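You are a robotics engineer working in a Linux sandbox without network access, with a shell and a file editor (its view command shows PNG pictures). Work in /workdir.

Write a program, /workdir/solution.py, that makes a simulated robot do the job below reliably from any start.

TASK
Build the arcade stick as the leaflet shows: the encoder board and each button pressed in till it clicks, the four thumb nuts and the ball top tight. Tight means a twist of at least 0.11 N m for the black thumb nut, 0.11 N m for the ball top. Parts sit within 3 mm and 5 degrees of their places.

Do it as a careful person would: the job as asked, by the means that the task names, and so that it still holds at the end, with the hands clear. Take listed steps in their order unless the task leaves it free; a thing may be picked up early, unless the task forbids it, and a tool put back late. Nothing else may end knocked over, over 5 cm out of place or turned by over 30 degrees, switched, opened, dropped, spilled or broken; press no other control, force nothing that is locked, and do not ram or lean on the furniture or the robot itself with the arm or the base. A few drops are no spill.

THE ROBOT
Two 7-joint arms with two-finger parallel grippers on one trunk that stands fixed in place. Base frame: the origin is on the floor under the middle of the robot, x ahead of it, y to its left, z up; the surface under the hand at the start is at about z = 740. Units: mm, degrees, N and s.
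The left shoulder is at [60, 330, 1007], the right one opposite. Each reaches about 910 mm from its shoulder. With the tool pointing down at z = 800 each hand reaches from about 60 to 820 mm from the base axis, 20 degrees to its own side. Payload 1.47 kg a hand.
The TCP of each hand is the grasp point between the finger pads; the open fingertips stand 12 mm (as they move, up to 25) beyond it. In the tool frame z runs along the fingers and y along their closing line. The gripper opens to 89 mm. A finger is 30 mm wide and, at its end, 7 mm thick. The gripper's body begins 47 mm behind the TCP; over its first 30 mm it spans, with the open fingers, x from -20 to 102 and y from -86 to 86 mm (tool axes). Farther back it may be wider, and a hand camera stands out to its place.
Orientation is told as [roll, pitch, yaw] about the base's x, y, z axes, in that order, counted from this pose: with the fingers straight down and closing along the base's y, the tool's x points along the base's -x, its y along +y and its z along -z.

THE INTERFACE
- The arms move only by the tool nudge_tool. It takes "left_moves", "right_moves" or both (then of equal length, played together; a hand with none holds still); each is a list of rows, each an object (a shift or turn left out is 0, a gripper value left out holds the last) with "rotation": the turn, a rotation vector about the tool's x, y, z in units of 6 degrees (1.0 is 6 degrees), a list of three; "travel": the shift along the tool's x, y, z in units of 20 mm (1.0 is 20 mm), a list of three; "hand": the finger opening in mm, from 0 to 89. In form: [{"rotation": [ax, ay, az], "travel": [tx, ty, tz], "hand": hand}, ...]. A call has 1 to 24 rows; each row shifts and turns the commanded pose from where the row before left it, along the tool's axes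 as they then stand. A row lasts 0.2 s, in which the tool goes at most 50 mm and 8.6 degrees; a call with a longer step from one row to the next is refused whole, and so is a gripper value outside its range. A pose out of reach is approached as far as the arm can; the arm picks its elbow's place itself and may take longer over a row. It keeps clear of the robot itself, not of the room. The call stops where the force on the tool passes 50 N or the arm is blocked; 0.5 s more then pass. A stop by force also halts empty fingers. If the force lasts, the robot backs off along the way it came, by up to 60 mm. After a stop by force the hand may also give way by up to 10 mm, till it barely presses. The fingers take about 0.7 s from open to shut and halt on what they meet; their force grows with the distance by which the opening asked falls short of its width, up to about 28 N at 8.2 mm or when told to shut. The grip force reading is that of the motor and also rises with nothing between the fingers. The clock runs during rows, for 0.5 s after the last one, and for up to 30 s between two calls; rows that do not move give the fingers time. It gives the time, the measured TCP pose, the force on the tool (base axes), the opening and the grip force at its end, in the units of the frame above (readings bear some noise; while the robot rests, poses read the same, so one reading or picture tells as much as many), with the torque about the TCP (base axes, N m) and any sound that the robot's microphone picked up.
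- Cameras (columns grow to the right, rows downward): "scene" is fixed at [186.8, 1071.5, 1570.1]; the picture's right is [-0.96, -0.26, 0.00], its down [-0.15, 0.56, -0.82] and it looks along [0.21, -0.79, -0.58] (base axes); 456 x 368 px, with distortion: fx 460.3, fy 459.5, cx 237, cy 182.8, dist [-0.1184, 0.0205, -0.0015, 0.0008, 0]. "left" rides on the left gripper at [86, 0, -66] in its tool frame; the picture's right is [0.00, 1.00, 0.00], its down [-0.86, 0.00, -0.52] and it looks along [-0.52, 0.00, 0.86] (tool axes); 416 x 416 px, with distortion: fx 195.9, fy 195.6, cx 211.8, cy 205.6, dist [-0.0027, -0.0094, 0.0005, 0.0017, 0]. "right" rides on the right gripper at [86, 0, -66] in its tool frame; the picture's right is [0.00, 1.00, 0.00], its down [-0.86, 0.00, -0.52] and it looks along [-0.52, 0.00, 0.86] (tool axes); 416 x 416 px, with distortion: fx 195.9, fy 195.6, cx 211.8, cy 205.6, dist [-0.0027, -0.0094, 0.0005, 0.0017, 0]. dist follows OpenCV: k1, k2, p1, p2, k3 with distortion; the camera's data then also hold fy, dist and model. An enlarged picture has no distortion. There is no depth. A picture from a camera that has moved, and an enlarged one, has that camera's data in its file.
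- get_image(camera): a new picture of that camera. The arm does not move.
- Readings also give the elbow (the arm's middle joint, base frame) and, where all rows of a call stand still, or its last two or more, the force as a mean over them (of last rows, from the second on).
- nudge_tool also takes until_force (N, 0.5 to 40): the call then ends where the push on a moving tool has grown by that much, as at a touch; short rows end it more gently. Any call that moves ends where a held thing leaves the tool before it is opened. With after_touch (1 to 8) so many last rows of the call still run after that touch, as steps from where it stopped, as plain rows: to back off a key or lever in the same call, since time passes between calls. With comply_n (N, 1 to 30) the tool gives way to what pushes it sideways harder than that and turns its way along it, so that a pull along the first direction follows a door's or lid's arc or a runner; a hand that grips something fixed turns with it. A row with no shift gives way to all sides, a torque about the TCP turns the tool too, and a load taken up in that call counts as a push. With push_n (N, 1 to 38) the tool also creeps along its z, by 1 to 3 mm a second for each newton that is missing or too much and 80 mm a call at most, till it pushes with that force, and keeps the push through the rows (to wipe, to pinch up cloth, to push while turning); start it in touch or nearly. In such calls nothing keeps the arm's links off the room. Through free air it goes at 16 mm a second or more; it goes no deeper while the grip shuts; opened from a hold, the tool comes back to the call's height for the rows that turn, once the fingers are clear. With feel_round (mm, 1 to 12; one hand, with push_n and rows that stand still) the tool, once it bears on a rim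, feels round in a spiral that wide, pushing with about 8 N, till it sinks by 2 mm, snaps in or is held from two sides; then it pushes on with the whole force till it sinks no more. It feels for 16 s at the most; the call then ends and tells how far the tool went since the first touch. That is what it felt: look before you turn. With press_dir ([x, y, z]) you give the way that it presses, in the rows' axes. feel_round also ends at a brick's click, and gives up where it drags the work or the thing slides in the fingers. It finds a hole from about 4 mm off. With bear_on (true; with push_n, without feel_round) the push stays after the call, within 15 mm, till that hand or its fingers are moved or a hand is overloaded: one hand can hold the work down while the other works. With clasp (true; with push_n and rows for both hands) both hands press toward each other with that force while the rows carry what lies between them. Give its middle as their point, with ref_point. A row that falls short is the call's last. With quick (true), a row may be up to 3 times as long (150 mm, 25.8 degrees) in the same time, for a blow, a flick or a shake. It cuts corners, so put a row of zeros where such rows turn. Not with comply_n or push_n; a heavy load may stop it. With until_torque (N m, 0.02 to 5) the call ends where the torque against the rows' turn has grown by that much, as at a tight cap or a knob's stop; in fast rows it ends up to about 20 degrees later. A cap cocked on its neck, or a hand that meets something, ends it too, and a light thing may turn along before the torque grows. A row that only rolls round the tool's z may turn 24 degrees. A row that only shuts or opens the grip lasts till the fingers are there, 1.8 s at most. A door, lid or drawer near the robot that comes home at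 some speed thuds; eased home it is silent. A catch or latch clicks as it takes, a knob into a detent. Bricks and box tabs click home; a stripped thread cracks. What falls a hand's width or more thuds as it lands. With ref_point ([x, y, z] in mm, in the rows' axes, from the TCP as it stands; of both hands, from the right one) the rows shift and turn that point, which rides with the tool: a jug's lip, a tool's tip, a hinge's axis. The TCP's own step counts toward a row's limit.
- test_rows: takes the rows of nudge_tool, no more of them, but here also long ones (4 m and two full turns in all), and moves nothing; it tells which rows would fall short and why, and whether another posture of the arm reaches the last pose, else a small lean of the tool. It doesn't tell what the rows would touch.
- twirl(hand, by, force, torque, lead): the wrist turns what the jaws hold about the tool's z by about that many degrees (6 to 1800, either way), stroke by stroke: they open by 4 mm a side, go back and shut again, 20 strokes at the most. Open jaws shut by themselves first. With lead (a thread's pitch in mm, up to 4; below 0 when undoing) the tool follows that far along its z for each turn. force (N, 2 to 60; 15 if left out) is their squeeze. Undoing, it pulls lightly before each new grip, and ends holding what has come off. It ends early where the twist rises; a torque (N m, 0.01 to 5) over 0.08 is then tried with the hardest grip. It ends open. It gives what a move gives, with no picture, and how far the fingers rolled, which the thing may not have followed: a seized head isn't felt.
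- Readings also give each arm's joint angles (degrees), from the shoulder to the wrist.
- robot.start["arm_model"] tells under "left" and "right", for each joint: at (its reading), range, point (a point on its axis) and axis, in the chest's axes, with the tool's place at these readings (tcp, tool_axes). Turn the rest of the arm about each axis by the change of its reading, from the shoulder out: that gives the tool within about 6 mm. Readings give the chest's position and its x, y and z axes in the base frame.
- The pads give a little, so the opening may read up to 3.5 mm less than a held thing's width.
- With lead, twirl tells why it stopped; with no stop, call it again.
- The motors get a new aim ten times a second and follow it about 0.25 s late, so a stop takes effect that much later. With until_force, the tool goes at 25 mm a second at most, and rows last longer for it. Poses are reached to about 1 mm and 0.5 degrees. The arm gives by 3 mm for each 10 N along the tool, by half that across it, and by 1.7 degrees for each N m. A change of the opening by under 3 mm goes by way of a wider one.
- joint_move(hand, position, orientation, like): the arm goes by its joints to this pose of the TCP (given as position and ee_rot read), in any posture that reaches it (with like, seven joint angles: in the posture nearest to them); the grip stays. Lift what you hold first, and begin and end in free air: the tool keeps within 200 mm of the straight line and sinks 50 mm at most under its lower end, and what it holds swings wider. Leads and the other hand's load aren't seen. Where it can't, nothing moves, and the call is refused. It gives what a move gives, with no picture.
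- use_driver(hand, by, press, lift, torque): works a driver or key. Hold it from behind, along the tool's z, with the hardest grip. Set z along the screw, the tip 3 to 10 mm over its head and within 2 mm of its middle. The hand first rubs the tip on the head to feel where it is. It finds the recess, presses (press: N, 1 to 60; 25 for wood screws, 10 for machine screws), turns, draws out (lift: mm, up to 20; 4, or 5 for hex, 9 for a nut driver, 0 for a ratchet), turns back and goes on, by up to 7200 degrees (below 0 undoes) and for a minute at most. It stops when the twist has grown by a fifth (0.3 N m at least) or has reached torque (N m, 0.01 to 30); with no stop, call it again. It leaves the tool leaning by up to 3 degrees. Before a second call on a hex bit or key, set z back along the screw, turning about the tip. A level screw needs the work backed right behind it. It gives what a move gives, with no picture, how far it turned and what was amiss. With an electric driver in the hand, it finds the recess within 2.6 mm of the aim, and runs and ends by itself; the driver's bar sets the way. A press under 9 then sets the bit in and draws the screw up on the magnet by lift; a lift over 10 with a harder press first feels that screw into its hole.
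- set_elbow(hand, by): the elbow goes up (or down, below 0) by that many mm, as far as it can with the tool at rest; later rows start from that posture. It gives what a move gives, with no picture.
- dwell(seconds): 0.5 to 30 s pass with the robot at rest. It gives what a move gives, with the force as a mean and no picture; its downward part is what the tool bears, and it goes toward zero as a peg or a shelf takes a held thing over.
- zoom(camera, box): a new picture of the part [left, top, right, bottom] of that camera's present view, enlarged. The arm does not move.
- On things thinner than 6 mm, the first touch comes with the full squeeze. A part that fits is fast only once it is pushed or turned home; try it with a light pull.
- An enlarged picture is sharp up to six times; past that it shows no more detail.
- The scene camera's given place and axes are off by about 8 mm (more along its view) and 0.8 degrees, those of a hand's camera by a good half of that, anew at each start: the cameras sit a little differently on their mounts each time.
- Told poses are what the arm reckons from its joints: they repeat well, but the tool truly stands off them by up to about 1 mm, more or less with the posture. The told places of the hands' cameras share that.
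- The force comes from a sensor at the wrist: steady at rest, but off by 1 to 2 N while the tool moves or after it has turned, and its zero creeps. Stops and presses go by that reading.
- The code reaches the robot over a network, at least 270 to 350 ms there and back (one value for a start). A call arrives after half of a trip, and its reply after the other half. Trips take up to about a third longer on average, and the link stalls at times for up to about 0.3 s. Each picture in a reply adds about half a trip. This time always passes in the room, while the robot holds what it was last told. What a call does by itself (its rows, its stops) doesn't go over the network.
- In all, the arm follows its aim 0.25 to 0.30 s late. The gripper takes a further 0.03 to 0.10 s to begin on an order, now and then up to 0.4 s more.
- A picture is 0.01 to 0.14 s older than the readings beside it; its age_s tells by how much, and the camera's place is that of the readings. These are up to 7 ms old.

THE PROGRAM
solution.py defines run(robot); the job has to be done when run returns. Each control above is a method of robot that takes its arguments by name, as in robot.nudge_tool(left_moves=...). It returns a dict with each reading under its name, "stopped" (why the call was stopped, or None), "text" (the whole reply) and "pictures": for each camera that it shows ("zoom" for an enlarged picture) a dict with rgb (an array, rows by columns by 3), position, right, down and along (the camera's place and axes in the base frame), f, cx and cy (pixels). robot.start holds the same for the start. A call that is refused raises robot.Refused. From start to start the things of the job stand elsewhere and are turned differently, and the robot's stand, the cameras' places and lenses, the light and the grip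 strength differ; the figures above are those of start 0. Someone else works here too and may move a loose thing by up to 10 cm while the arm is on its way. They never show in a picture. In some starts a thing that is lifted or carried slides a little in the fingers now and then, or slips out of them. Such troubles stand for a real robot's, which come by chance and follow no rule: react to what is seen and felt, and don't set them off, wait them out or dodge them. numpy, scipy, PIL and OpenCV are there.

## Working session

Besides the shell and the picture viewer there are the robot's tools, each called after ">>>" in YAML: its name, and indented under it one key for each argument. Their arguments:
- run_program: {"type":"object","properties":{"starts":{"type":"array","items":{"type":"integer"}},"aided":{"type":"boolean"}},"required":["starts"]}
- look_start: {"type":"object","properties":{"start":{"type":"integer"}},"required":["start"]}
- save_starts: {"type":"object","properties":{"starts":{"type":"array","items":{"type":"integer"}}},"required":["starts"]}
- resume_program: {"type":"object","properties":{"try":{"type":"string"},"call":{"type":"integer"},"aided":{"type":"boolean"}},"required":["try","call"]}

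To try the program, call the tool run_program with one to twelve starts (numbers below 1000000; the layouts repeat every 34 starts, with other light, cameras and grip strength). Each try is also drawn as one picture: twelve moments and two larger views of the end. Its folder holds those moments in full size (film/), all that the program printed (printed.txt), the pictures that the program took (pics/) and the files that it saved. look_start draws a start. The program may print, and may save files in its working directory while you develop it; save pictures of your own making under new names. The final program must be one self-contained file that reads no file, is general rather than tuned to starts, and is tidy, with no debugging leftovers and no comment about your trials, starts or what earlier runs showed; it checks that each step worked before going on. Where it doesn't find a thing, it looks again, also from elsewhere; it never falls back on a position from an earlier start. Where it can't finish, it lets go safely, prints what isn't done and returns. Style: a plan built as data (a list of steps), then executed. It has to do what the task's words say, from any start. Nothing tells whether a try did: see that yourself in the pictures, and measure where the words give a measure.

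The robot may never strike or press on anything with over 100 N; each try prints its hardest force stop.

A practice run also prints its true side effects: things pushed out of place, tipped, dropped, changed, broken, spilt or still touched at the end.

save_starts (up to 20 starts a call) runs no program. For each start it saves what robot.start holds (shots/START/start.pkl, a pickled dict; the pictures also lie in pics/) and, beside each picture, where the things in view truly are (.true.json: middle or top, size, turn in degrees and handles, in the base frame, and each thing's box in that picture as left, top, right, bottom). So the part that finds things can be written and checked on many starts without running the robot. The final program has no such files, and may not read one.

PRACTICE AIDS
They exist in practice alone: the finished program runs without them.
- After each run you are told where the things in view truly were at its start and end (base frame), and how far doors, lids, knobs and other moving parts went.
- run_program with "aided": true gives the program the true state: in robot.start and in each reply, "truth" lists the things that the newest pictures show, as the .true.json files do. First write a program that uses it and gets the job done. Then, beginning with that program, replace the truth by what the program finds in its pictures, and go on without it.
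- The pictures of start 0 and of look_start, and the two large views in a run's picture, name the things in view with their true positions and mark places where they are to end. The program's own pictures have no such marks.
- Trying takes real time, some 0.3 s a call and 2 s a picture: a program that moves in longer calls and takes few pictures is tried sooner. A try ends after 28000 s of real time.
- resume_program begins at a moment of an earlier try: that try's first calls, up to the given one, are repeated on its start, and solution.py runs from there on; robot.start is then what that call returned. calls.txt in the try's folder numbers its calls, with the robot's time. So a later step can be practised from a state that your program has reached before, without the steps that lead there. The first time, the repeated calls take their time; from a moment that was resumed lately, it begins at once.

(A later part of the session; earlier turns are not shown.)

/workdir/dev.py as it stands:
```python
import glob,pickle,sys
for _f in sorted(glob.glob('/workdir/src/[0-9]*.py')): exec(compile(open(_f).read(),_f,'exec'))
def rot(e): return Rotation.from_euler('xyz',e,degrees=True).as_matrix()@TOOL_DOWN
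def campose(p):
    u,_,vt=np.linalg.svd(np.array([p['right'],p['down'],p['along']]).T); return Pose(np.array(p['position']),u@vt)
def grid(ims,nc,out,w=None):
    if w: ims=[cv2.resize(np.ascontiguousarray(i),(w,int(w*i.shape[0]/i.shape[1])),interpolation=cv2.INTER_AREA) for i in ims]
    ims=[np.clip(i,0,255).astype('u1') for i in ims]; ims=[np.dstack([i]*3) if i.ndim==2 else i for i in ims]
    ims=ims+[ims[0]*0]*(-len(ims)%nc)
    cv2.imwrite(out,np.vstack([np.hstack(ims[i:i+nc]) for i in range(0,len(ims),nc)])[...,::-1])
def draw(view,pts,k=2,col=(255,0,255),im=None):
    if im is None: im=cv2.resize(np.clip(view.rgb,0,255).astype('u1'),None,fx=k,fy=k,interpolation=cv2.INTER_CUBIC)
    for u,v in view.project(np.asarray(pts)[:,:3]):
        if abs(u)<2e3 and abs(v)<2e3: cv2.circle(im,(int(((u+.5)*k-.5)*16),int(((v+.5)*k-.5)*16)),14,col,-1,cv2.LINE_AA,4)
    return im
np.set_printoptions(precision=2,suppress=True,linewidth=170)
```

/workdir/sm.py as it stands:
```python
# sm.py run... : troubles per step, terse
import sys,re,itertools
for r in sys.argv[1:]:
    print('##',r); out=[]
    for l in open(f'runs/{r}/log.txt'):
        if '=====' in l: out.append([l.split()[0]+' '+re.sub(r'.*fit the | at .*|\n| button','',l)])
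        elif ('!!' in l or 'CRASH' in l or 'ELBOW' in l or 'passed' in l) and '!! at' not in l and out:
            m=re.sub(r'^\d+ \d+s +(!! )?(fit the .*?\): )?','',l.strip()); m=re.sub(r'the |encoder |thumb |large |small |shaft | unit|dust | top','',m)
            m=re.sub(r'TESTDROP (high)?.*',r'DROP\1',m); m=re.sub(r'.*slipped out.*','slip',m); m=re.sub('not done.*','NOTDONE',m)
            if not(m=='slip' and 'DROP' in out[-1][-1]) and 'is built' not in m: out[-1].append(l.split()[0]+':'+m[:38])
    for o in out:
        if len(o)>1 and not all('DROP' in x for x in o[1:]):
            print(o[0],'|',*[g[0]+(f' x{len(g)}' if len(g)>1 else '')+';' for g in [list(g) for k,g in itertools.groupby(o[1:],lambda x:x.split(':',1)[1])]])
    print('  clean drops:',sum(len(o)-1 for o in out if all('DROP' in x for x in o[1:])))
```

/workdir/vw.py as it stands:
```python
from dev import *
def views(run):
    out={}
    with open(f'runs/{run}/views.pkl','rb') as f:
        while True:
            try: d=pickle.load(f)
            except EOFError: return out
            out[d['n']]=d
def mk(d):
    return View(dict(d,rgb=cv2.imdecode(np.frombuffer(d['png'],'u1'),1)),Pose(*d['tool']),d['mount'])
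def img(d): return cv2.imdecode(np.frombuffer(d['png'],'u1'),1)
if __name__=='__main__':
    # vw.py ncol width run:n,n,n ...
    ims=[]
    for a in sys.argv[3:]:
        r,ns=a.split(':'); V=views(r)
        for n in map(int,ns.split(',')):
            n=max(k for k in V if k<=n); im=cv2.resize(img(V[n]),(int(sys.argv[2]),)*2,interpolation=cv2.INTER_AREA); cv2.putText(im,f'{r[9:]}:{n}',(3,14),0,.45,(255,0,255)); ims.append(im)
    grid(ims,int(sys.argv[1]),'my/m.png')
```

```bash
cd /workdir && python3 sm.py 026_start19 026_start23 026_start25 026_start26 026_start29 026_start31 2>&1 | cut -c1-400 | grep -v "washer test"; cat src/40_arm.py
```

```text
## 026_start19
54 encoder board | 67:DROP; 106:TEST gives up;
107 lever unit | 120:DROP; 162:left arm finds no clear way; 285:lever could not be taken right way x6;
  clean drops: 0
## 026_start23
54 encoder board | 68:DROP x2; 120:TEST gives up;
121 lever unit | 133:DROP; 203:TEST gives up;
  clean drops: 0
## 026_start25
55 encoder board | 83:DROP; 104:TEST gives up;
105 lever unit | 116:DROP x3; 161:lever does not sit in its seat; 212:TEST gives up;
  clean drops: 0
## 026_start26
106 lever unit | 118:DROP x2; 146:lever does not sit in its seat;
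  clean drops: 1
## 026_start29
188 button panel | 269:panel does not go on studs x4;
  clean drops: 3
## 026_start31
55 encoder board | 97:TEST gives up;
98 lever unit | 111:DROP; 122:lever does not sit in its seat; 146:lever is no longer where it was seen; 273:lever could not be taken right way x6;
  clean drops: 0


# ---------------------------------------------------------------- arms

JOINT_LOW = vec(-170, -63, -170, 28, -160, -85, -171)
JOINT_HIGH = vec(170, 110, 170, 177.5, 160, 170, 171)


class Trouble(Exception):
    """Something did not go as it should; the step may be tried again."""


class NoWay(Trouble):
    """The arm cannot go there; nothing has moved."""


class Lost(Trouble):
    """A part is nowhere on the table."""


class Missing(Trouble):
    """A part has gone astray near a place; the step must begin anew."""

    def __init__(self, text, place):
        super().__init__(text)
        self.place = place


def fingertip(opening):
    """How far the fingertips stand beyond the TCP: they swing on their links."""
    return np.sqrt(54.7 ** 2 - (opening / 2 - 9.5) ** 2) - 29.5


def rows_of(path):
    changes = [a.inv @ b for a, b in zip(path, path[1:])]
    return [{"travel": (change.p / 20).tolist(), "rotation": (turn_of(change.R) / 6).tolist()} for change in changes]


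class Chain:
    """An arm's kinematics, with the elbow kept in an upright plane."""

    def __init__(self, model, chest):
        self.at, self.points, self.axes = vec(*model["at"]), chest(model["point"]), unit(model["axis"] @ chest.R.T)
        self.tool = chest @ Pose(vec(*model["tcp"]), vec(*model["tool_axes"]).T)
        self.shoulder = self.points[0]
        self.corner = vec(-np.inf, -np.inf)

    def forward(self, joints):
        link, points, axes = Pose(np.zeros(3)), [], []
        for point, axis, change in zip(self.points, self.axes, joints - self.at):
            points.append(link(point))
            axes.append(link.R @ axis)
            link = link @ Pose(np.zeros(3)).turned(turn(axis * change), point)
        return link @ self.tool, np.array(points), np.array(axes)

    def wrist_roll(self, joints):
        """How far the last joint has turned the tool about its z."""
        return joints[6] * np.sign(self.axes[6] @ self.tool.axis)

    def wall_gap(self, points):
        """What the elbow and the wrist among the joints' points leave free to the room's corner."""
        return (points[3:5, :2] - self.corner).min() - 100

    def within_reach(self, pose):
        wrist = pose(Z * -247) - self.shoulder
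        return norm(wrist) < 718 and norm(wrist[:2]) > 200

    def solve(self, pose):
        """Joint angles that reach the pose with room to spare, or None."""
        if not self.within_reach(pose):
            return None
        bearing, sense, free = heading(pose(Z * -247) - self.shoulder), np.sign(self.axes[0, 2]), [0, 1, 3, 4, 5, 6]
        joints = vec(sense * bearing, 10, 0, 120, 0, 50, sense * (180 - (pose.yaw - bearing) % 360))
        for _ in range(25):
            tool, points, axes = self.forward(joints)
            miss = np.r_[(pose.p - tool.p) / 300, cv2.Rodrigues(pose.R @ tool.R.T)[0].ravel()]
            if np.abs(miss).max() < 1e-3:
                joints[6] = wrap(joints[6])
                fits = (joints > JOINT_LOW).all() and (joints < JOINT_HIGH).all() and self.wall_gap(points) > 0
                return joints if fits else None
            jacobian = np.vstack([np.cross(axes, tool.p - points).T / 300, axes.T])[:, free]
            step = np.degrees(np.linalg.solve(jacobian.T @ jacobian + 1e-3 * np.eye(6), jacobian.T @ miss))
            joints[free] += step * min(1, 25 / np.abs(step).max())
        return None


class Arm:
    """One arm with its gripper and camera."""

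    def __init__(self, robot, name):
        start = robot.start
        self.robot, self.name = robot, name
        self.chain = Chain(start["arm_model"][name], Pose(vec(*start["chest position"]), vec(*start["chest axes"]).T))
        self.side = np.sign(self.chain.shoulder[1])
        self.skew = Pose(np.zeros(3))       # where this arm takes the case to be, in the frame that both agree on
        self.mount = np.zeros(7)
        self.camera_bias = np.zeros(6)
        self.held, self.clicked, self.parked = None, False, False
        self.note(start)
        self.aim = self.pose

    def note(self, reply):
        def reading(key):
            return np.array(reply[f"{self.name}_{key}"], float)
        attitude = Rotation.from_euler("xyz", reading("ee_rot"), degrees=True).as_matrix()
        self.pose = Pose(reading("position"), attitude @ TOOL_DOWN)
        self.opening, self.joints = float(reading("gripper_width")), reading("joint angles")
        self.stopped, self.text = reply["stopped"], reply["text"]
        self.jolted = "left the tool" in (self.stopped or "")
        self.clicked |= bool(re.search("heard:.*(snap|click)", self.text))

    def call(self, control, aim=None, **arguments):
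        try:
            reply = getattr(self.robot, control)(**arguments)
        except self.robot.Refused as refusal:
            raise NoWay(f"{control} was refused: {refusal}") from None
        self.note(reply)
        self.keep_aim(aim or self.pose)
        if self.held and self.opening < 4:
            lost, self.held = self.held, None
            raise Missing(f"the {lost.kind.name} has slipped out of the fingers", self.pose.p)
        return reply

    def keep_aim(self, aim):
        """Follows the commanded pose, from which the next rows count."""
        self.parked, reset = False, "now the measured one" in self.text
        self.aim = Pose(self.pose.p if self.stopped or norm(aim.p - self.pose.p) > 12 else aim.p,
                        self.pose.R if reset or aim.turn_to(self.pose) > 1.5 else aim.R)

    def play(self, rows, aim=None, **options):
        self.call("nudge_tool", aim, **{f"{self.name}_moves": rows}, **options)

    def move(self, *poses, step=45.0, opening=None, **options):
        """Goes through the poses on straight lines; tells whether nothing stopped it."""
        grip = {} if opening is None else {"hand": float(opening)}
        for _ in range(40):
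            path = [self.aim]
            for pose in poses:
                path += between(path[-1], pose, step, 8.0)
            part = path[:25]
            self.play([row | grip for row in rows_of(part)], part[-1], **options)
            if self.stopped and not self.jolted:
                break
            poses = path[self.nearest(part):] if self.jolted else path[25:]
            if not poses:
                return True
        return False

    def nearest(self, poses):
        return np.argmin([norm(pose.p - self.pose.p) + pose.turn_to(self.pose) for pose in poses])

    def swing_to(self, pose):
        """Goes by the joints, through free air; with a load in short stages, so that it is never fast."""
        joints = self.chain.solve(pose)
        if joints is None:
            raise NoWay("a pose is out of reach")
        stages = int(np.abs(joints - self.joints).max() / 18) if self.held else 0
        for stage in np.linspace(self.joints, joints, stages + 2)[1:-1]:
            with contextlib.suppress(NoWay):
                self.set_joints(self.chain.forward(stage)[0], stage)
        self.set_joints(pose, joints)

    def set_joints(self, pose, joints):
        for _ in range(3):
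            self.call("joint_move", pose, hand=self.name, position=pose.p.tolist(),
                      orientation=roll_pitch_yaw(pose.R @ TOOL_DOWN), like=joints.tolist())
            if not self.jolted:
                break
        if self.stopped:
            raise Trouble(f"the {self.name} arm was stopped: {self.stopped}")

    def roll(self, by):
        count = int(abs(by) / 22) + 1
        self.play([{"rotation": [0, 0, float(by / count / 6)]}] * count, self.aim @ Pose(np.zeros(3), turn(Z * by)))

    def go(self, *poses, **options):
        """A move that nothing should stop."""
        if len(poses) == 1 and norm(poses[0].p - self.aim.p) < 0.2 and poses[0].turn_to(self.aim) < 0.2:
            return
        if not self.move(*poses, **options):
            raise Trouble(f"the {self.name} arm was stopped: {self.stopped}")

    def home_in(self, *poses, **options):
        """Goes to each pose in turn, making good what it was off before."""
        for pose in poses:
            self.aim = Pose(self.pose.p, self.aim.R)
            self.go(pose, **options)

    def feel(self, pose, step=1.0, force=2.0):
        """Goes toward the pose till it is held up twice at one place; tells how far it fell short."""
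        way, short = unit(pose.p - self.aim.p), np.inf
        for _ in range(8):
            arrived = self.move(pose, step=step, until_force=force)
            before, short = short, (pose.p - self.pose.p) @ way
            if arrived or short < 0.7 or before - short < 0.7:
                break
        return short

    def grip(self, opening):
        self.play([{"hand": float(np.clip(opening, 0, 89))}], self.aim)

    def take(self, thing, width):
        """Shuts the fingers on the thing."""
        self.grip(0)
        if not -4 < self.opening - width < 3:
            raise Missing(f"the fingers did not close on the {thing.kind.name}", thing.pose.p)
        hold = self.pose.inv @ thing.pose
        if thing.kind is SLEEVE and hold.axis[2] > 0.7:     # it is the same either way up
            hold = hold.varied(FREE[3] * 180)
        self.held = replace(thing, pose=hold + -Y * hold.p[1])

    def release(self, by=6.0):
        self.held = None
        self.grip(self.opening + by)

    def halfway(self, end):
        """A station on the joints' way to the pose, at which the tool has not sunk."""
        joints = self.chain.solve(end)
        middle = end if joints is None else self.chain.forward((self.joints + joints) / 2)[0]
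        return middle + Z * max(0, (self.pose.p + end.p)[2] / 2 - middle.p[2])

    def effort(self, *poses):
        """How far the joints must go to the first of the poses; infinite if they cannot go through them all."""
        way = []
        for pose in poses:
            joints = self.chain.solve(pose)
            if joints is None or (way and np.abs(joints - way[-1]).max() > 100):
                return np.inf
            way.append(joints)
        return np.abs(way[0] - self.joints).max() + 3 * max(0, abs(way[-1][6]) - 100)

    def look(self, point=None, width=0.0):
        """A picture that many mm wide round the point, or of all that the fingers leave free."""
        lens = self.robot.start["pictures"][self.name]
        side = lens["rgb"].shape[1]
        middle, half = vec(side / 2, 0), side * (width or 0.28)
        if point is not None:
            local = (self.pose @ CAMERA.varied(self.mount[:6])).inv(point)
            half = np.clip(width / 2 * lens["f"] / local[2], side / 13, side / 2)
            middle = local[:2] / local[2] * lens["f"] + [lens["cx"], lens["cy"]]
        half = int(half)
        u, v = (int(value) for value in np.clip(middle, half, side - half))
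        picture = self.robot.zoom(camera=self.name, box=[u - half, v - half, u + half, v + half])["pictures"]["zoom"]
        axes = Rotation.from_matrix(np.column_stack([picture["right"], picture["down"], picture["along"]]))
        tool = Pose(vec(*picture["position"]), axes.as_matrix()) @ CAMERA.inv
        return View(picture, tool.varied(-self.camera_bias), self.mount)
```

```bash
cd /workdir && cat src/70_builder.py; cat g.sh; W=210 ./g.sh 026_start29 188 350
```

```text
# ---------------------------------------------------------------- fitting parts

TIGHT, TIGHT_ENOUGH = 0.16, 0.13    # N m; the task asks for 0.11
STROKE = 105                        # how far the wrist rolls to each side of its middle when it screws
WIGGLES = [np.zeros(3)] + [turn(Z * 137.5 * k) @ X * 0.55 * np.sqrt(k + 1) for k in range(1, 15)]


class Builder(Handler):
    """The actions that the plan's steps are made of."""

    def __init__(self, robot):
        super().__init__(robot)
        self.worker = self.arms[0]      # the arm that fits the present part

    def get_ready(self, _):
        self.room = Room(self.find_case(), self.arms)
        first, second = (self.calibrate(arm) for arm in self.arms)
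        if norm(first.p - second.p) > 3:
            raise Trouble("the two cameras do not agree on the case")
        self.room = Room(between(first, second, 99, 99, 2)[0], self.arms)
        for arm, case in zip(self.arms, (first, second)):
            arm.skew = self.room.case.inv @ case

    def survey(self, _):
        for viewpoint in SURVEY:
            self.scan(*viewpoint)

    def insert(self, step):
        """Fetches the part and lowers it into its seat. The hand keeps hold."""
        if self.attempt:
            self.follow_case(step)
        arm, goal = self.fetch(step)
        fit, self.worker = step.fit, arm
        part = replace(arm.held, pose=self.room.case @ step.seat)
        try:
            self.carry(arm, goal + Z * (fit.entry + 14))
            arm.home_in(goal + Z * (fit.entry + 14), step=8)
            self.check_hold(arm)
            self.feel_in(arm, goal, fit)
        except Missing:
            if norm((arm.pose.p - goal.p)[:2]) > 6:
                raise
            part.score = 0.5        # it has fallen, and may well be in its seat
        self.room.fitted[step] = part

    def feel_in(self, arm, goal, fit):
        """Lowers the hand to the goal, trying round about whenever the part meets a rim."""
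        if arm.feel(goal + Z * (fit.entry + 4), step=3, force=3) > 2:
            self.room.changed.append(goal.p)
            raise Trouble(f"something is in the {arm.held.kind.name}'s way")
        arm.clicked, height, middle, tries = False, fit.entry + 1, goal, 0
        while height > fit.caught and not arm.clicked:
            if tries == len(WIGGLES):
                raise Trouble(f"the {arm.held.kind.name} does not go in")
            aim, before = middle + WIGGLES[tries], height
            arm.home_in(aim + Z * (height + 2.5), step=3)
            height = fit.deepest + arm.feel(aim + Z * fit.deepest, step=1.5 if fit.entry > 30 else 1)
            for rubbing in ({}, {"feel_round": 3}):
                if fit.rubs and height > fit.caught and tries % 3 == 0:
                    arm.play([{}] * 3, push_n=6, **rubbing)
                    height = (arm.pose.p - goal.p)[2]
                    aim = Pose(arm.pose.p - Z * height, goal.R)
            middle, tries = (aim, 1) if height < before - 4 else (middle, tries + 1)

    def push_home(self, arm):
        """Presses harder and harder till there is a click; tells whether there was one."""
        for force in (9, 16, 24, 32):
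            if not arm.clicked:
                arm.play([{}] * 3, push_n=force)
        return arm.clicked

    def snap_held(self, step):
        arm = self.worker
        if not arm.held:
            raise Missing(f"the {step.kind.name} is no longer in the hand", arm.pose.p)
        arm.play([{}] * 3, push_n=8)
        if not self.push_home(arm):
            raise Missing(f"the {step.kind.name} did not click", arm.pose.p)

    def let_go(self, _):
        if self.worker.held:
            self.worker.release(7)
        self.worker.go(self.worker.aim + Z * 22, step=6)

    def top_of(self, step):
        return (self.room.case @ self.worker.skew @ step.seat)(Z * step.kind.size[2] / 2)

    def press(self, step):
        """Presses a button that lies in its hole with the shut fingers."""
        arm, top = self.worker, self.top_of(step)
        if not -2 < self.probe(self.use(arm), top, 15, 3) < 17:
            raise Missing("the button is not in its hole", top)
        clicked = self.push_home(arm)
        proud = (arm.pose(Z * fingertip(0)) - top)[2]
        self.rise(arm)
        if proud > 3:
            raise Missing("the button does not go into its hole", top)
        if not clicked and proud > 0.3:
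            raise Trouble("the button did not click")

    def tighten(self, step):
        """Screws the part down till it is tight, and feels that it has come all the way."""
        arm, top, kind = self.worker, self.top_of(step), step.kind
        if not arm.held:
            self.grip_on_thread(arm, step)
        tight = self.screw(arm, top, step.fit.lead)
        arm.go(arm.aim + Z * kind.size[2], step=8)
        proud = self.probe(arm, top, 9, 3)
        if proud < -2.5:
            raise Missing(f"the {kind.name} is not on its thread", top)
        if proud > (1.8 if tight else step.fit.caught - 2):
            self.unscrew(arm, step)
        if proud > 1.8 or not tight:
            raise Trouble(f"the {kind.name} has not run home")

    def unscrew(self, arm, step):
        """Turns a part back that sits askew on its thread, and takes it off if it comes with a light pull."""
        self.grip_on_thread(arm, step)
        for _ in range(3):
            arm.roll(STROKE - arm.chain.wrist_roll(arm.joints))
            arm.call("twirl", hand=arm.name, by=-2 * STROKE, force=30, lead=-step.fit.lead)
            arm.release(8)
        kind, width = step.kind, step.kind.width(1)
        arm.take(Thing(kind, Pose(arm.pose(Z * (fingertip(width) + kind.grip_z[0]))), kind.colours[0], SURE), width)
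        if arm.feel(arm.aim + Z * 12, step=2, force=4) < 2:
            raise Missing(f"the {kind.name} sat askew on its thread", arm.pose.p)
        arm.release(8)

    def screw(self, arm, top, lead):
        """Turns what is between the fingers, stroke by stroke, about the upright through top; tells if it became tight."""
        arm.held, torque, height = None, TIGHT, arm.pose.p[2]
        for _ in range(22):
            by = float(STROKE - arm.chain.wrist_roll(arm.joints))
            if by > 20:
                strokes = arm.call("twirl", hand=arm.name, by=by, force=15, torque=torque, lead=lead)["strokes"]
                if "torque asked for" in arm.text or arm.opening < 4:
                    return arm.opening > 4
                if strokes > 2:     # the fingers slide on it even with their hardest grip
                    torque = max(TIGHT_ENOUGH, torque - 0.015)
                height = min(height, arm.pose.p[2])
                centred = Pose(vec(*top[:2], height), swing(arm.aim.axis, -Z) @ arm.aim.R)
                if norm(centred.p - arm.pose.p) > 1.6 or centred.turn_to(arm.pose) > 1:
                    arm.go(centred, step=2)
            arm.roll(-STROKE - arm.chain.wrist_roll(arm.joints))
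        return False

    def grip_on_thread(self, arm, step):
        kind, top = step.kind, self.top_of(step)
        proud = self.probe(self.use(arm), top, 12, 3)
        if not -2.5 < proud < step.fit.entry + 2:
            raise Missing(f"the {kind.name} is not on its thread", top)
        tips = top + Z * (proud + kind.grip_z[0] - kind.size[2] / 2)
        pose = Pose(tips + Z * fingertip(kind.width(1)), down(heading(tips - arm.chain.shoulder) + 180))
        self.travel(arm, pose + Z * (kind.size[2] + 5), opening=kind.width(1) + 9)
        arm.feel(pose, step=3, force=3)

    def look_over(self, step):
        """Sees from two sides that the part sits in its seat."""
        expected = self.room.fitted[step]
        seen = self.inspect(self.worker, expected) or self.inspect(self.other(self.worker), expected)
        if seen and (norm(seen.pose.p - expected.pose.p) > 3.5 or angle(seen.pose.axis, Z) > 6):
            self.room.settle(seen)
        elif seen or expected.score == SURE:
            return
        raise Missing(f"the {step.kind.name} does not sit in its seat", expected.pose.p)

    def follow_case(self, _):
        self.watch_case(self.worker)

    def lay_panel(self, step):
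        """Carries the panel between both hands over the lever and lowers it on the studs."""
        if self.attempt:
            self.follow_case(step)
        for _ in range(6):
            panel, seat = self.find(PANEL, ""), self.room.case @ step.seat
            over = seat + Z * 62
            lifted = Pose(vec(*panel.pose.p[:2], over.p[2]), turn(Z * panel.pose.yaw))
            route = [panel.pose, lifted, *between(lifted, over, 100, 30), seat]
            clasp = Clasp(self.arms, panel.pose, route, self.room.blocks(panel))
            if not any(self.clear_way(panel, clasp.tool(arm), clasp.hooks[arm].opening) for arm in self.arms):
                break
        try:
            self.hook_on(clasp, panel)
            self.carry_panel(clasp, lifted, over, seat)
        finally:
            self.unhook(clasp)
        self.room.forget(panel)
        self.room.fitted[step] = replace(panel, pose=seat)

    def hook_on(self, clasp, panel):
        for arm in sorted(self.arms, key=lambda arm: arm.parked):
            self.travel(arm, clasp.tool(arm, gap=25), panel, clasp.hooks[arm].opening)
        for arm in self.arms:
            arm.go(self.room.above(clasp.tool(arm)), step=10)
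            arm.feel(clasp.tool(arm) + Z * 30, step=5, force=4)
        seen = clasp.sight(panel.pose)
        if seen.score < 0.25 or norm(seen.pose.p - panel.pose.p) > 3:
            raise Missing("the panel is no longer where it was seen", panel.pose.p)
        for arm in self.arms:
            arm.home_in(clasp.tool(arm) + Z * 18, step=5)
            if arm.feel(clasp.tool(arm), step=2, force=3) > 1.8:
                raise Trouble("a finger met something beside the panel")
        clasp.go(panel.pose, clasp.SHUT, 1)

    def carry_panel(self, clasp, lifted, over, seat):
        start = clasp.panel
        try:
            clasp.go(start + Z * 10, clasp.SHUT, 2)
            if not clasp.bears_panel():
                raise Trouble("the panel did not come up with the hands")
            clasp.carry(lifted, over)
            for height, step in ((22, 5), (14, 2)):
                seen = clasp.sight(clasp.panel)
                if seen.score < 0.25:
                    raise Trouble("the panel is not seen between the hands")
                goal = seat @ seen.pose.inv @ clasp.panel
                clasp.go(Pose(vec(*goal.p[:2], clasp.panel.p[2]), goal.R), clasp.SHUT, 2)
                clasp.go(goal + Z * height, clasp.SHUT, step)
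            for wiggle in WIGGLES:
                clasp.lower(goal + wiggle + Z * 5.5, 0.7, 3)
                if clasp.panel.p[2] < goal.p[2] + 8:
                    return
                clasp.go(goal + wiggle + Z * 12, clasp.SHUT, 2)
            raise Trouble("the panel does not go on the studs")
        except Trouble:
            if norm((clasp.panel.p - start.p)[:2]) > 10:
                clasp.carry(Pose(vec(*clasp.panel.p[:2], over.p[2]), clasp.panel.R), lifted)
            clasp.lower(start, 4, 6)
            raise

    def unhook(self, clasp):
        if clasp.gap < clasp.OPEN:
            clasp.go(clasp.panel + Z * 0.5, clasp.OPEN + 2, 1)
        for arm in self.arms:
            self.rise(arm)
        for arm in self.arms:
            arm.go(arm.aim + unit((arm.aim.p - clasp.panel.p) * [1, 1, 0]) * 25 + Y * 70 * arm.side + Z * 60)
        self.worker = self.use(self.arms[0])

    def feel_panel(self, _):
        """Feels that both ends of the panel lie on the rim, and rubs an end down that has stayed on its studs."""
        for place in ([-50, 95, DECK], [50, -100, DECK]):
            point = self.room.case(place)
            proud = self.probe(self.worker, point, 13, 3)
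            if proud < -2.5:
                raise Missing("the panel is not on the case", point)
            if proud > 1.5:
                self.worker.play([{}] * 3, push_n=6, feel_round=4)
                raise Trouble("the panel did not lie flat")
#!/bin/bash
# g.sh run from to : terse log
./lg.sh $1 260 | awk -v a=$2 -v b=$3 '$1>=a && $1<=b' | grep -vE "${V:-> (scan|take)|still|feel|None}" | sed -E 's/ F\[[^]]*\]//; s/best_grasp (.) <[^>]*> ->/grasp \1 /; s/inspect (.) <[^>]*> -> </insp \1 </; s/(in_fingers|with_hole) ([^ ]+) <[^>]*> ->/\1 \2/; s/  +/ /g; s/\[ /[/g; s/joint_move.*moved/jm/; s/; the commanded pose.*//; s/fit the //; s/ j3=-?[0-9]{1,2}$//' | cut -c1-${W:-150}; echo
188 565s ===== button panel at (0, 0) cpu 247
193 572s insp L <gray button [407.7 395.4 774.4] t0 0.78> TRUE[panel [-0.3 0.4 0.4] t0] 
203 591s sight [407.7 395.4 774.4]y89.9t0 -> < button [408. 395.7 774.6] t0 0.60> TRUE[panel [0. 0.7 0.6] t0] 
208 604s move [407.7 395.4 774.4]y89.9t0 -3.00 1 -> True 
209 606s move [407.7 395.4 784.4]y89.9t0 -3.00 2 -> True 
211 606s sight [407.7 395.4 784.4]y89.9t0 -> < button [408. 395.5 783.6] t1 0.54> TRUE[panel [-0. 0.5 0.6] t1] 
212 609s move [407.7 395.4 826.9]y89.9t0 -3.00 8 -> True 
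213 611s move [407.7 395.4 869.4]y89.9t0 -3.00 8 -> True 
214 614s move [412.8 337.3 869.4]y71.9t0 -3.00 8 -> True 
215 616s move [417.8 279.2 869.4]y53.9t0 -3.00 8 -> True 
216 619s move [422.9 221.1 869.4]y35.9t0 -3.00 8 -> True 
217 622s move [427.9 163. 869.4]y17.9t0 -3.00 8 -> True 
218 624s move [433. 104.8 869.4]y-0.1t0 -3.00 8 -> True 
220 624s sight [433. 104.8 869.4]y-0.1t0 -> < button [433.1 104.8 869.1] t1 0.49> TRUE[panel [1.1 -0.2 0.1] t1] 
221 626s move [432.9 104.9 869.4]y0.1t1 -3.00 2 -> True 
222 629s move [432.9 104.9 829.7]y0.1t1 -3.00 5 -> True 
224 629s sight [432.9 104.9 829.7]y0.1t1 -> < button [432.9 105. 829.9] t0 0.47> TRUE[panel [0.9 -0. 0.9] t0] 
225 631s move [433. 104.7 829.7]y0.2t1 -3.00 2 -> True 
226 633s move [433. 104.7 821.3]y0.2t1 -3.00 2 -> True 
227 636s move [433. 104.7 812.8]y0.2t1 -3.00 0.70 -> False 
228 638s move [433. 104.7 819.3]y0.2t1 -3.00 2 -> True 
229 640s move [432.4 105.3 812.8]y0.2t1 -3.00 0.70 -> False 
230 642s move [432.4 105.3 819.3]y0.2t1 -3.00 2 -> True 
231 644s move [433.1 103.8 812.8]y0.2t1 -3.00 0.70 -> False 
232 645s move [433.1 103.8 819.3]y0.2t1 -3.00 2 -> True 
233 648s move [433.7 105.6 812.8]y0.2t1 -3.00 0.70 -> False 
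234 649s move [433.7 105.6 819.3]y0.2t1 -3.00 2 -> True 
235 651s move [431.8 104.5 812.8]y0.2t1 -3.00 0.70 -> False 
236 653s move [431.8 104.5 819.3]y0.2t1 -3.00 2 -> True 
237 655s move [434.1 104. 812.8]y0.2t1 -3.00 0.70 -> False 
238 656s move [434.1 104. 819.3]y0.2t1 -3.00 2 -> True 
239 658s move [432.6 106.1 812.8]y0.2t1 -3.00 0.70 -> False 
240 659s move [432.6 106.1 819.3]y0.2t1 -3.00 2 -> True 
241 661s move [432.3 103.4 812.8]y0.2t1 -3.00 0.70 -> False 
242 663s move [432.3 103.4 819.3]y0.2t1 -3.00 2 -> True 
243 665s move [434.5 105.3 812.8]y0.2t1 -3.00 0.70 -> False 
244 666s move [434.5 105.3 819.3]y0.2t1 -3.00 2 -> True 
245 669s move [431.4 105.4 812.8]y0.2t1 -3.00 0.70 -> False 
246 670s move [431.4 105.4 819.3]y0.2t1 -3.00 2 -> True 
247 673s move [433.8 103.1 812.8]y0.2t1 -3.00 0.70 -> False 
248 674s move [433.8 103.1 819.3]y0.2t1 -3.00 2 -> True 
249 676s move [433.6 106.5 812.8]y0.2t1 -3.00 0.70 -> False 
250 678s move [433.6 106.5 819.3]y0.2t1 -3.00 2 -> True 
251 680s move [431.3 103.7 812.8]y0.2t1 -3.00 0.70 -> False 
252 681s move [431.3 103.7 819.3]y0.2t1 -3.00 2 -> True 
253 683s move [435. 104.3 812.8]y0.2t1 -3.00 0.70 -> False 
254 684s move [435. 104.3 819.3]y0.2t1 -3.00 2 -> True 
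255 687s move [431.8 106.5 812.8]y0.2t1 -3.00 0.70 -> False 
256 688s move [431.8 106.5 819.3]y0.2t1 -3.00 2 -> True 
257 690s move [431.8 106.5 869.4]y0.2t1 -3.00 8 -> True 
258 693s move [427. 164.3 869.4]y18.1t1 -3.00 8 -> True 
259 696s move [422.1 222. 869.4]y36.0t0 -3.00 8 -> True 
260 698s move [417.3 279.8 869.4]y54.0t0 -3.00 8 -> True 
261 701s move [412.5 337.6 869.4]y71.9t0 -3.00 8 -> True 
262 703s move [407.7 395.4 869.4]y89.9t0 -3.00 8 -> True 
263 709s move [407.7 395.4 774.4]y89.9t0 -3.00 4 -> True 
264 712s move [407.7 395.4 774.9]y89.9t0 7.00 1 -> True 
269 722s !! button panel at (0, 0): the panel does not go on the studs
269 722s > recover 
273 728s > move_case [432.8 104.8 805.9]y-0.2t0
277 734s insp L <gray button [406.9 396.2 774.7] t0 0.81> TRUE[panel [-0.1 0.2 0.7] t0] 
286 753s sight [406.9 396.2 774.7]y89.9t0 -> < button [407.2 396.2 774.9] t0 0.59> TRUE[panel [0.2 0.2 0.9] t0] 
291 765s move [406.9 396.2 774.7]y89.9t0 -3.00 1 -> True 
292 766s move [406.9 396.2 784.7]y89.9t0 -3.00 2 -> True 
294 766s sight [406.9 396.2 784.7]y89.9t0 -> < button [407.4 396.1 783.9] t1 0.53> TRUE[panel [0.4 1.1 -0.1] t1] 
295 770s move [406.9 396.2 827.1]y89.9t0 -3.00 8 -> True 
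296 772s move [406.9 396.2 869.4]y89.9t0 -3.00 8 -> True 
297 774s move [412.1 337.9 869.4]y71.9t0 -3.00 8 -> True 
298 777s move [417.3 279.6 869.4]y53.9t0 -3.00 8 -> True 
299 779s move [422.5 221.3 869.4]y35.9t0 -3.00 8 -> True 
300 782s move [427.6 163.1 869.4]y17.9t0 -3.00 8 -> True 
301 784s move [432.8 104.8 869.4]y-0.2t0 -3.00 8 -> True 
303 784s sight [432.8 104.8 869.4]y-0.2t0 -> < button [433.2 104.3 869.9] t1 0.47> TRUE[panel [1.2 0.3 -0.1] t1] 
304 787s move [432.4 105.3 869.4]y0.1t1 -3.00 2 -> True 
305 789s move [432.4 105.3 828.9]y0.1t1 -3.00 5 -> True 
307 789s sight [432.4 105.3 828.9]y0.1t1 -> < button [432.3 104.5 829.9] t0 0.47> TRUE[panel [0.3 -0.5 0.9] t1] 
308 792s move [432.9 105.5 828.9]y0.2t1 -3.00 2 -> True 
309 794s move [432.9 105.5 820.5]y0.2t1 -3.00 2 -> True 
310 797s move [432.9 105.5 812. ]y0.2t1 -3.00 0.70 -> False 
311 798s move [432.9 105.5 818.5]y0.2t1 -3.00 2 -> True 
312 800s move [432.4 106.1 812. ]y0.2t1 -3.00 0.70 -> False 
313 801s move [432.4 106.1 818.5]y0.2t1 -3.00 2 -> True 
314 803s move [433. 104.6 812. ]y0.2t1 -3.00 0.70 -> False 
315 805s move [433. 104.6 818.5]y0.2t1 -3.00 2 -> True 
316 806s move [433.6 106.4 812. ]y0.2t1 -3.00 0.70 -> False 
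317 808s move [433.6 106.4 818.5]y0.2t1 -3.00 2 -> True 
318 810s move [431.7 105.3 812. ]y0.2t1 -3.00 0.70 -> False 
319 811s move [431.7 105.3 818.5]y0.2t1 -3.00 2 -> True 
320 813s move [434.1 104.8 812. ]y0.2t1 -3.00 0.70 -> False 
321 814s move [434.1 104.8 818.5]y0.2t1 -3.00 2 -> True 
322 816s move [432.6 106.9 812. ]y0.2t1 -3.00 0.70 -> False 
323 818s move [432.6 106.9 818.5]y0.2t1 -3.00 2 -> True 
324 819s move [432.2 104.1 812. ]y0.2t1 -3.00 0.70 -> False 
325 820s move [432.2 104.1 818.5]y0.2t1 -3.00 2 -> True 
326 822s move [434.5 106.1 812. ]y0.2t1 -3.00 0.70 -> False 
327 824s move [434.5 106.1 818.5]y0.2t1 -3.00 2 -> True 
328 826s move [431.3 106.2 812. ]y0.2t1 -3.00 0.70 -> False 
329 827s move [431.3 106.2 818.5]y0.2t1 -3.00 2 -> True 
330 829s move [433.7 103.9 812. ]y0.2t1 -3.00 0.70 -> False 
331 830s move [433.7 103.9 818.5]y0.2t1 -3.00 2 -> True 
332 833s move [433.5 107.3 812. ]y0.2t1 -3.00 0.70 -> False 
333 834s move [433.5 107.3 818.5]y0.2t1 -3.00 2 -> True 
334 836s move [431.2 104.5 812. ]y0.2t1 -3.00 0.70 -> False 
335 837s move [431.2 104.5 818.5]y0.2t1 -3.00 2 -> True 
336 839s move [435. 105.1 812. ]y0.2t1 -3.00 0.70 -> False 
337 840s move [435. 105.1 818.5]y0.2t1 -3.00 2 -> True 
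338 842s move [431.7 107.3 812. ]y0.2t1 -3.00 0.70 -> False 
339 844s move [431.7 107.3 818.5]y0.2t1 -3.00 2 -> True 
340 846s move [431.7 107.3 869.4]y0.2t1 -3.00 8 -> True 
341 848s move [426.8 165.1 869.4]y18.1t1 -3.00 8 -> True 
342 851s move [421.8 222.8 869.4]y36.1t1 -3.00 8 -> True 
343 854s move [416.8 280.6 869.4]y54.0t0 -3.00 8 -> True 
344 855s nudge_tool stopped in row 3 (right hand): the held thing left the tool
344 855s move [411.9 338.4 869.4]y72.0t0 -3.00 8 -> False 
346 855s sight [416.2 287.8 867.8]y56.3t0 -> < button [416.4 287. 869.2] t1 0.49> TRUE[panel [0.4 0. 0.2] t1] 
347 858s move [411.9 338.4 869.4]y72.0t0 -3.00 8 -> True 
348 861s move [406.9 396.2 869.4]y89.9t0 -3.00 8 -> True 
349 866s move [406.9 396.2 774.7]y89.9t0 -3.00 4 -> True 
350 869s move [406.9 396.2 775.2]y89.9t0 7.00 1 -> True 
```

```bash
cd /workdir && cat src/50_grasp.py; awk '$1>=227 && $1<=233' runs/026_start29/log.txt | cut -c1-260; for s in 29 30 1 0 26 27; do echo "== $s"; grep -E "0.70 ->|!!|sight.* 8[23][0-9]\.[0-9]?\]y" runs/026_start$s/log.txt | grep -vE "WTEST|washer" | awk '/0.70 -> False/{c++; next} {if(c) printf "(F x%d) ",c; c=0; print}' | sed -E 's/sight.*-> </</' | cut -c1-150 | tail -12; done
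```

```text
# ---------------------------------------------------------------- grasps

PAD = 15.7          # half the width of a finger
HAND_GAP = 1.2      # what each of two hands leaves free beside a part's waist
ASIDES = (0, 6, -6, 11, -11)    # how far off the middle of the pads a part may be held
BALL_TILT = 30      # how far the hand may lean to take or leave a ball that has rolled


@dataclass(eq=False)
class Grasp:
    pose: Pose
    width: float
    cost: float
    opening: float = 0.0
    gap: float = 0.0


def lying_holds(thing):
    """A round part on its side is held with one end sticking out for the other hand, or if need be by both ends."""
    kind, pose = thing.kind, thing.pose
    for end, depth in itertools.product((-1, 1), (6, 4.5, 3)):
        along = pose.axis * end
        closing = unit(np.cross(along, Z))
        axes = np.column_stack([along, closing, np.cross(along, closing)])
        for shift in (0, 6) if kind is SLEEVE else (0,):
            tips = pose(Z * kind.waist) + axes @ [PAD + HAND_GAP + shift, 0, depth]
            yield 1.5 * (end + 1) * (kind is not SLEEVE) + 6 - depth + shift / 3, axes, tips, kind.width(end)
        axes = down(heading(closing))
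        for aside in ASIDES:
            yield 20 - depth + abs(aside) / 5, axes, pose.p + axes @ [aside, 0, depth], kind.size[2] + 1


def askew_holds(thing):
    """With the fingers straight down, a lever that leans is held by its shaft and a board by its long edges."""
    pose = thing.pose
    axes = down(heading(pose.axis if thing.kind is LEVER else pose.R[:, 1]))
    if thing.kind is LEVER:
        point, width, asides = pose(Z * 44), 9.5, (0, -6)
    else:
        section = pose([(x, 0, z) for x in (-22, 22) for z in (-3, 8.5)])
        point, width, asides = vec(*section.mean(0)[:2], section[1::2, 2].min()), np.ptp(section @ axes[:, 1]), ASIDES
    for aside, depth, yaw in itertools.product(asides, (7, 4), (0, 180)):
        yield 18 - depth + abs(aside) / 5, axes @ turn(Z * yaw), point + axes @ [aside, 0, depth], width


def holds(thing):
    """The ways to hold the thing: cost, tool axes, the point between the fingertips, and its width there."""
    kind, pose = thing.kind, thing.pose
    if kind is BALL:
        pose = Pose(pose.p, swing(Z, pose.axis, BALL_TILT))
    elif thing.lies and kind.profile:
        yield from lying_holds(thing)
        return
    elif not kind.profile:
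        yield from askew_holds(thing)
    leans = (0, 10, -10, 20, -20) + (-35, 55) * bool(pose.axis[2] < 0.7) + (90, -90) * bool(pose.axis[2] < 0.5)
    for yaw, aside in itertools.product(range(90, 450, kind.symmetry or 15), ASIDES):
        cost = 0 if aside == 0 else 3 + abs(aside) / 5
        if pose.axis[2] < 0 and kind.profile:
            axes = pose.R @ turn(Z * yaw)
            yield cost, axes, pose(Z * (kind.waist - HAND_GAP)) + axes[:, 0] * aside, kind.width(-1)
            continue
        for (rise, z), lean in itertools.product(enumerate(np.linspace(*kind.grip_z, 3)), leans):
            axes = pose.R @ down(yaw, lean)
            if axes[2, 2] < -0.5:
                yield cost + 1.2 * rise + abs(lean) / 4, axes, pose(Z * z) + axes[:, 0] * aside, kind.width(1)


def best_grasp(arm, thing, blocks, failed):
    """The grasp that is plainest and keeps clearest of the blocks, unlike those that failed; None if out of reach."""
    grasps, best = [], None
    for cost, axes, tips, width in holds(thing):
        grasps += [Grasp(Pose(tips - axes[:, 2] * fingertip(width), axes), width, cost + extra, width + play)
                   for play, extra in ((11, 0), (7, 1), (4, 2.5))]
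    for grasp in sorted(grasps, key=lambda g: g.cost):
        if best and grasp.cost >= best.cost:
            break
        if not arm.chain.within_reach(grasp.pose):
            continue
        grasp.gap = clearance(blocks, grasp.pose, grasp.opening)
        grasp.cost += max(0, 3.5 - grasp.gap) ** 2 / 2
        grasp.cost += 8 * sum(norm(pose.p - grasp.pose.p) < 15 and abs(pose.R[:, 1] @ grasp.pose.R[:, 1]) > 0.85
                              for pose in failed)
        if best is None or grasp.cost < best.cost:
            grasp.cost += arm.effort(grasp.pose + (Z * 85 - grasp.pose.axis * 30), grasp.pose) / 200
            if grasp.cost < (best.cost if best else np.inf):
                best = grasp
    return best


def hook(side, roll, along, yaw):
    """The tool's pose in the panel's frame, and its opening, with a long edge caught between its slanted fingers."""
    opening = (3.7 + 7 * np.cos(np.radians(roll))) / np.sin(np.radians(roll))
    axes = turn(Y * side * roll) @ down(yaw)
    lower_pad = vec(0, np.sign(axes[0, 1]) * side * opening / 2, fingertip(opening) - 7)
    return Pose(vec(side * CASE_HALF[0], along, -1.5) - axes @ lower_pad, axes), opening


class Clasp:
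    """Both hands on the panel's long edges, each gap mm outside its edge."""
    OPEN, SHUT = 5.0, -3.0
    BALANCE = 4.5       # where the panel's weight acts, along its y

    def __init__(self, arms, panel, route, blocks):
        """Chooses how to hook on so that the hands keep clear and can follow the route."""
        self.arms, self.panel, self.gap, options = arms, panel, self.OPEN, []
        for shift in (0, 8, -8):
            hooks = [self.best_hook(arm, self.BALANCE + shift, route, blocks) for arm in arms]
            options.append((sum(grasp.cost for grasp in hooks) + abs(shift) / 4, hooks))
        self.hooks = dict(zip(arms, min(options, key=lambda option: option[0])[1]))

    def best_hook(self, arm, along, route, blocks):
        side, grasps = np.sign(self.panel.R[1, 0] + 0.5 * self.panel.R[0, 0]) * arm.side, []
        for roll, yaw in itertools.product((22, 26, 18, 30), (90, 270)):
            pose, opening = hook(side, roll, along, yaw)
            if arm.effort(*(place @ pose for place in route)) < np.inf:
                gap = clearance(blocks, self.panel @ (pose + X * side * self.OPEN), opening)
                grasps.append(Grasp(pose, 0, abs(roll - 22) / 4 + max(0, 3.5 - gap) ** 2, opening, gap))
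        if not grasps:
            raise Trouble("the panel's way is out of reach")
        return min(grasps, key=lambda grasp: grasp.cost)

    def tool(self, arm, panel=None, gap=None):
        pose = self.hooks[arm].pose
        return (panel or self.panel) @ (pose + X * np.sign(pose.p[0]) * (self.gap if gap is None else gap))

    def move(self, panel, gap, step, **options):
        """Takes both hands along with the panel's pose; tells whether nothing stopped them."""
        path = between(self.panel, panel, step, 2.5, int(abs(gap - self.gap)))
        states, first = list(zip(path, np.linspace(self.gap, gap, len(path) + 1)[1:])), self.arms[0]
        while part := states[:24]:
            ways = {arm: [self.tool(arm, *state) for state in part] for arm in self.arms}
            rows = {f"{arm.name}_moves": rows_of([arm.aim] + way) for arm, way in ways.items()}
            reply = first.call("nudge_tool", **rows, **options)
            for arm, way in ways.items():
                arm.note(reply)
                arm.keep_aim(way[-1])
            if first.stopped:
                self.panel, self.gap = part[first.nearest(ways[first])]
                self.panel += Z * np.mean([arm.pose.p[2] - self.tool(arm).p[2] for arm in self.arms])
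                return False
            (self.panel, self.gap), states = part[-1], states[24:]
        return True

    def go(self, panel, gap, step):
        """A move that nothing should stop. If the panel rattles in the fingers, it goes on when it is seen there."""
        for _ in range(8):
            if self.move(panel, gap, step):
                return
            if not self.arms[0].jolted or not self.bears_panel():
                break
        raise Trouble(f"the hands were stopped with the panel: {self.arms[0].stopped}")

    @property
    def span(self):
        return norm(self.arms[0].pose.p - self.arms[1].pose.p)

    def carry(self, *stations):
        """A long move in legs, each of which makes good what the hands have drifted aside and apart."""
        span = self.span
        for station in stations:
            for leg in between(self.panel, station, 64, 20):
                for arm in self.arms:
                    drift = (arm.pose.p - self.tool(arm).p) @ self.panel.R
                    drift[0] = np.sign(self.hooks[arm].pose.p[0]) * np.clip(self.span - span, 0, 1)
                    arm.aim += self.panel.R @ drift
                self.go(leg, self.SHUT, 8)

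    def lower(self, panel, step, force):
        for _ in range(8):
            if self.move(panel, self.SHUT, step, until_force=force) or not self.arms[0].jolted:
                return

    def bears_panel(self):
        seen = self.sight(self.panel)
        return seen.score > 0.2 and abs(seen.pose.p[2] - self.panel.p[2]) < 4

    def sight(self, panel):
        """The panel as both cameras see it near that pose."""
        views = [arm.look(panel(Y * 50 * np.sign(self.hooks[arm].pose.R[1, 0])), 220) for arm in self.arms]
        return refine(views, Thing(PANEL, panel), FREE, (6, 3, 1.6, 0.9))
227 636s move [433.  104.7 812.8]y0.2t1 -3.00 0.70 -> False  
228 638s move [433.  104.7 819.3]y0.2t1 -3.00 2 -> True  
229 640s move [432.4 105.3 812.8]y0.2t1 -3.00 0.70 -> False  
230 642s move [432.4 105.3 819.3]y0.2t1 -3.00 2 -> True  
231 644s move [433.1 103.8 812.8]y0.2t1 -3.00 0.70 -> False  
232 645s move [433.1 103.8 819.3]y0.2t1 -3.00 2 -> True  
233 648s move [433.7 105.6 812.8]y0.2t1 -3.00 0.70 -> False  
== 29
103 350s !! fit the encoder board at (0, -42): the encoder board has slipped out of the fingers
151 470s !! TESTDROP lever unit
152 473s !! fit the lever unit at (-4, 78): the lever unit has slipped out of the fingers
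224 629s < button [432.9 105.  829.9] t0 0.47> TRUE[panel [ 0.9 -0.   0.9] t0] 
(F x15) 269 722s !! fit the button panel at (0, 0): the panel does not go on the studs
307 789s < button [432.3 104.5 829.9] t0 0.47> TRUE[panel [ 0.3 -0.5  0.9] t1] 
(F x15) 355 881s !! fit the button panel at (0, 0): the panel does not go on the studs
(F x15) 441 1038s !! fit the button panel at (0, 0): the panel does not go on the studs
479 1104s < button [433.5 104.2 829.2] t0 0.43> TRUE[panel [0.5 0.2 0.2] t0] 
(F x15) 524 1199s !! fit the button panel at (0, 0): the panel does not go on the studs
562 1266s < button [432.4 105.7 829.3] t0 0.47> TRUE[panel [ 0.4 -0.3  0.3] t0] 
(F x1) 670 1481s !! the arcade stick is built
== 30
101 517s !! TESTDROP lever unit
110 536s !! fit the lever unit at (-4, 78): the lever unit does not sit in its seat
124 592s !! fit the lever unit at (-4, 78): the lever unit is no longer where it was seen
162 752s !! TESTDROP lever unit
163 757s !! fit the lever unit at (-4, 78): the lever unit has slipped out of the fingers
183 827s !! TESTDROP lever unit
184 831s !! fit the lever unit at (-4, 78): the lever unit has slipped out of the fingers
254 976s < button [433.7 104.3 830.2] t0 0.53> TRUE[panel [-0.3  0.3  0.2] t1] 
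(F x16) 290 1040s < button [431.8 107.4 830.2] t2 0.52> TRUE[panel [-0.2  0.4  0.2] t2] 
303 1076s !! fit the button panel at (0, 0): the panel does not go on the studs
341 1144s < button [433.  104.9 830. ] t0 0.51> TRUE[panel [-0.  -0.1 -0. ] t0] 
(F x1) 448 1363s !! the arcade stick is built
== 1
107 534s !! TESTDROP lever unit
108 540s !! fit the lever unit at (-4, 78): the lever unit has slipped out of the fingers
124 585s !! TESTDROP lever unit
125 589s !! fit the lever unit at (-4, 78): the lever unit has slipped out of the fingers
157 663s !! fit the lever unit at (-4, 78): the lever unit does not sit in its seat
178 725s !! fit the lever unit at (-4, 78): the lever unit has slid in the fingers
178 725s !! TESTDROP lever unit
179 729s !! fit the lever unit at (-4, 78): the lever unit has slipped out of the fingers
288 956s < button [483.   54.1 829.7] t0 0.58> TRUE[panel [1.  0.1 0.7] t0] 
(F x15) 333 1039s !! fit the button panel at (0, 0): the panel does not go on the studs
368 1126s !! fit the button panel at (0, 0): TEST gives up
455 1298s !! the arcade stick is built
== 0
88 448s !! fit the encoder board at (0, -42): TEST gives up
101 487s !! TESTDROP lever unit
102 491s !! fit the lever unit at (-4, 78): the lever unit has slipped out of the fingers
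119 549s !! TESTDROP lever unit
120 553s !! fit the lever unit at (-4, 78): the lever unit has slipped out of the fingers
138 609s !! TESTDROP lever unit
139 616s !! fit the lever unit at (-4, 78): the lever unit has slipped out of the fingers
250 815s < button [433.5  55.1 829.8] t0 0.46> TRUE[panel [ 0.5  0.1 -0.2] t0] 
(F x1) 366 1041s !! the arcade stick is built
== 26
68 241s !! TESTDROP encoder board
69 244s !! fit the encoder board at (0, -42): the encoder board has slipped out of the fingers
118 354s !! TESTDROP lever unit
119 359s !! fit the lever unit at (-4, 78): the lever unit has slipped out of the fingers
140 430s !! TESTDROP lever unit
146 441s !! fit the lever unit at (-4, 78): the lever unit does not sit in its seat
217 596s < button [433.1 105.6 829.7] t0 0.37> TRUE[panel [1.1 0.6 0.7] t0] 
220 603s move [431.4 106.  812.9]y0.1t0 -3.00 0.70 -> True  
323 806s !! the arcade stick is built
== 27
87 463s !! fit the encoder board at (0, -42): TEST gives up
100 498s !! TESTDROP lever unit
101 503s !! fit the lever unit at (-4, 78): the lever unit has slipped out of the fingers
137 594s !! TESTDROP lever unit
138 599s !! fit the lever unit at (-4, 78): the lever unit has slipped out of the fingers
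154 653s !! TESTDROP lever unit
155 657s !! fit the lever unit at (-4, 78): the lever unit has slipped out of the fingers
220 789s !! fit the lever unit at (-4, 78): the lever unit does not go in
298 953s < button [482.8   4.7 829.7] t1 0.45> TRUE[panel [-0.2 -0.3 -0.3] t1] 
(F x2) 420 1188s !! the arcade stick is built
```

```bash
cd /workdir && sed -n '224,234p' runs/026_start29/calls.txt | cut -c1-330; ls runs/026_start29; for r in runs/02[2345]_*; do echo -n "$(basename $r | sed s/_start/:/) $(grep -cE '0.70 ->' $r/log.txt)  "; done; echo; python3 vw.py 4 300 026_start29:223,224,306,307 026_start30:253,254,289,290
```

```text
224 629.7 s zoom
225 631.1 s nudge_tool
226 632.9 s nudge_tool
227 636.4 s nudge_tool
228 637.7 s nudge_tool
229 640.3 s nudge_tool
230 641.6 s nudge_tool
231 644.1 s nudge_tool
232 645.4 s nudge_tool
233 647.7 s nudge_tool
234 648.9 s nudge_tool
calls.txt
film
film.png
log.txt
pics
printed.txt
solution.py
states.pkl
views.pkl
022:16 0  022:17 0  022:20 0  022:22 0  022:29 0  022:4 0  022:6 0  022:8 0  022:9 0  023:17 0  023:20 0  023:29 0  023:4 0  023:6 0  023:9 0  024:11 1  024:13 1  024:16 1  024:21 0  024:22 1  024:24 1  024:28 1  024:3 1  024:32 1  024:33 1  024:7 1  024:8 1  025:0 124  025:1 89  025:10 15  025:12 2  025:14 1  025:15 2  025:17 1  025:2 1  025:4 1  025:5 1  025:6 61  025:9 1  
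```

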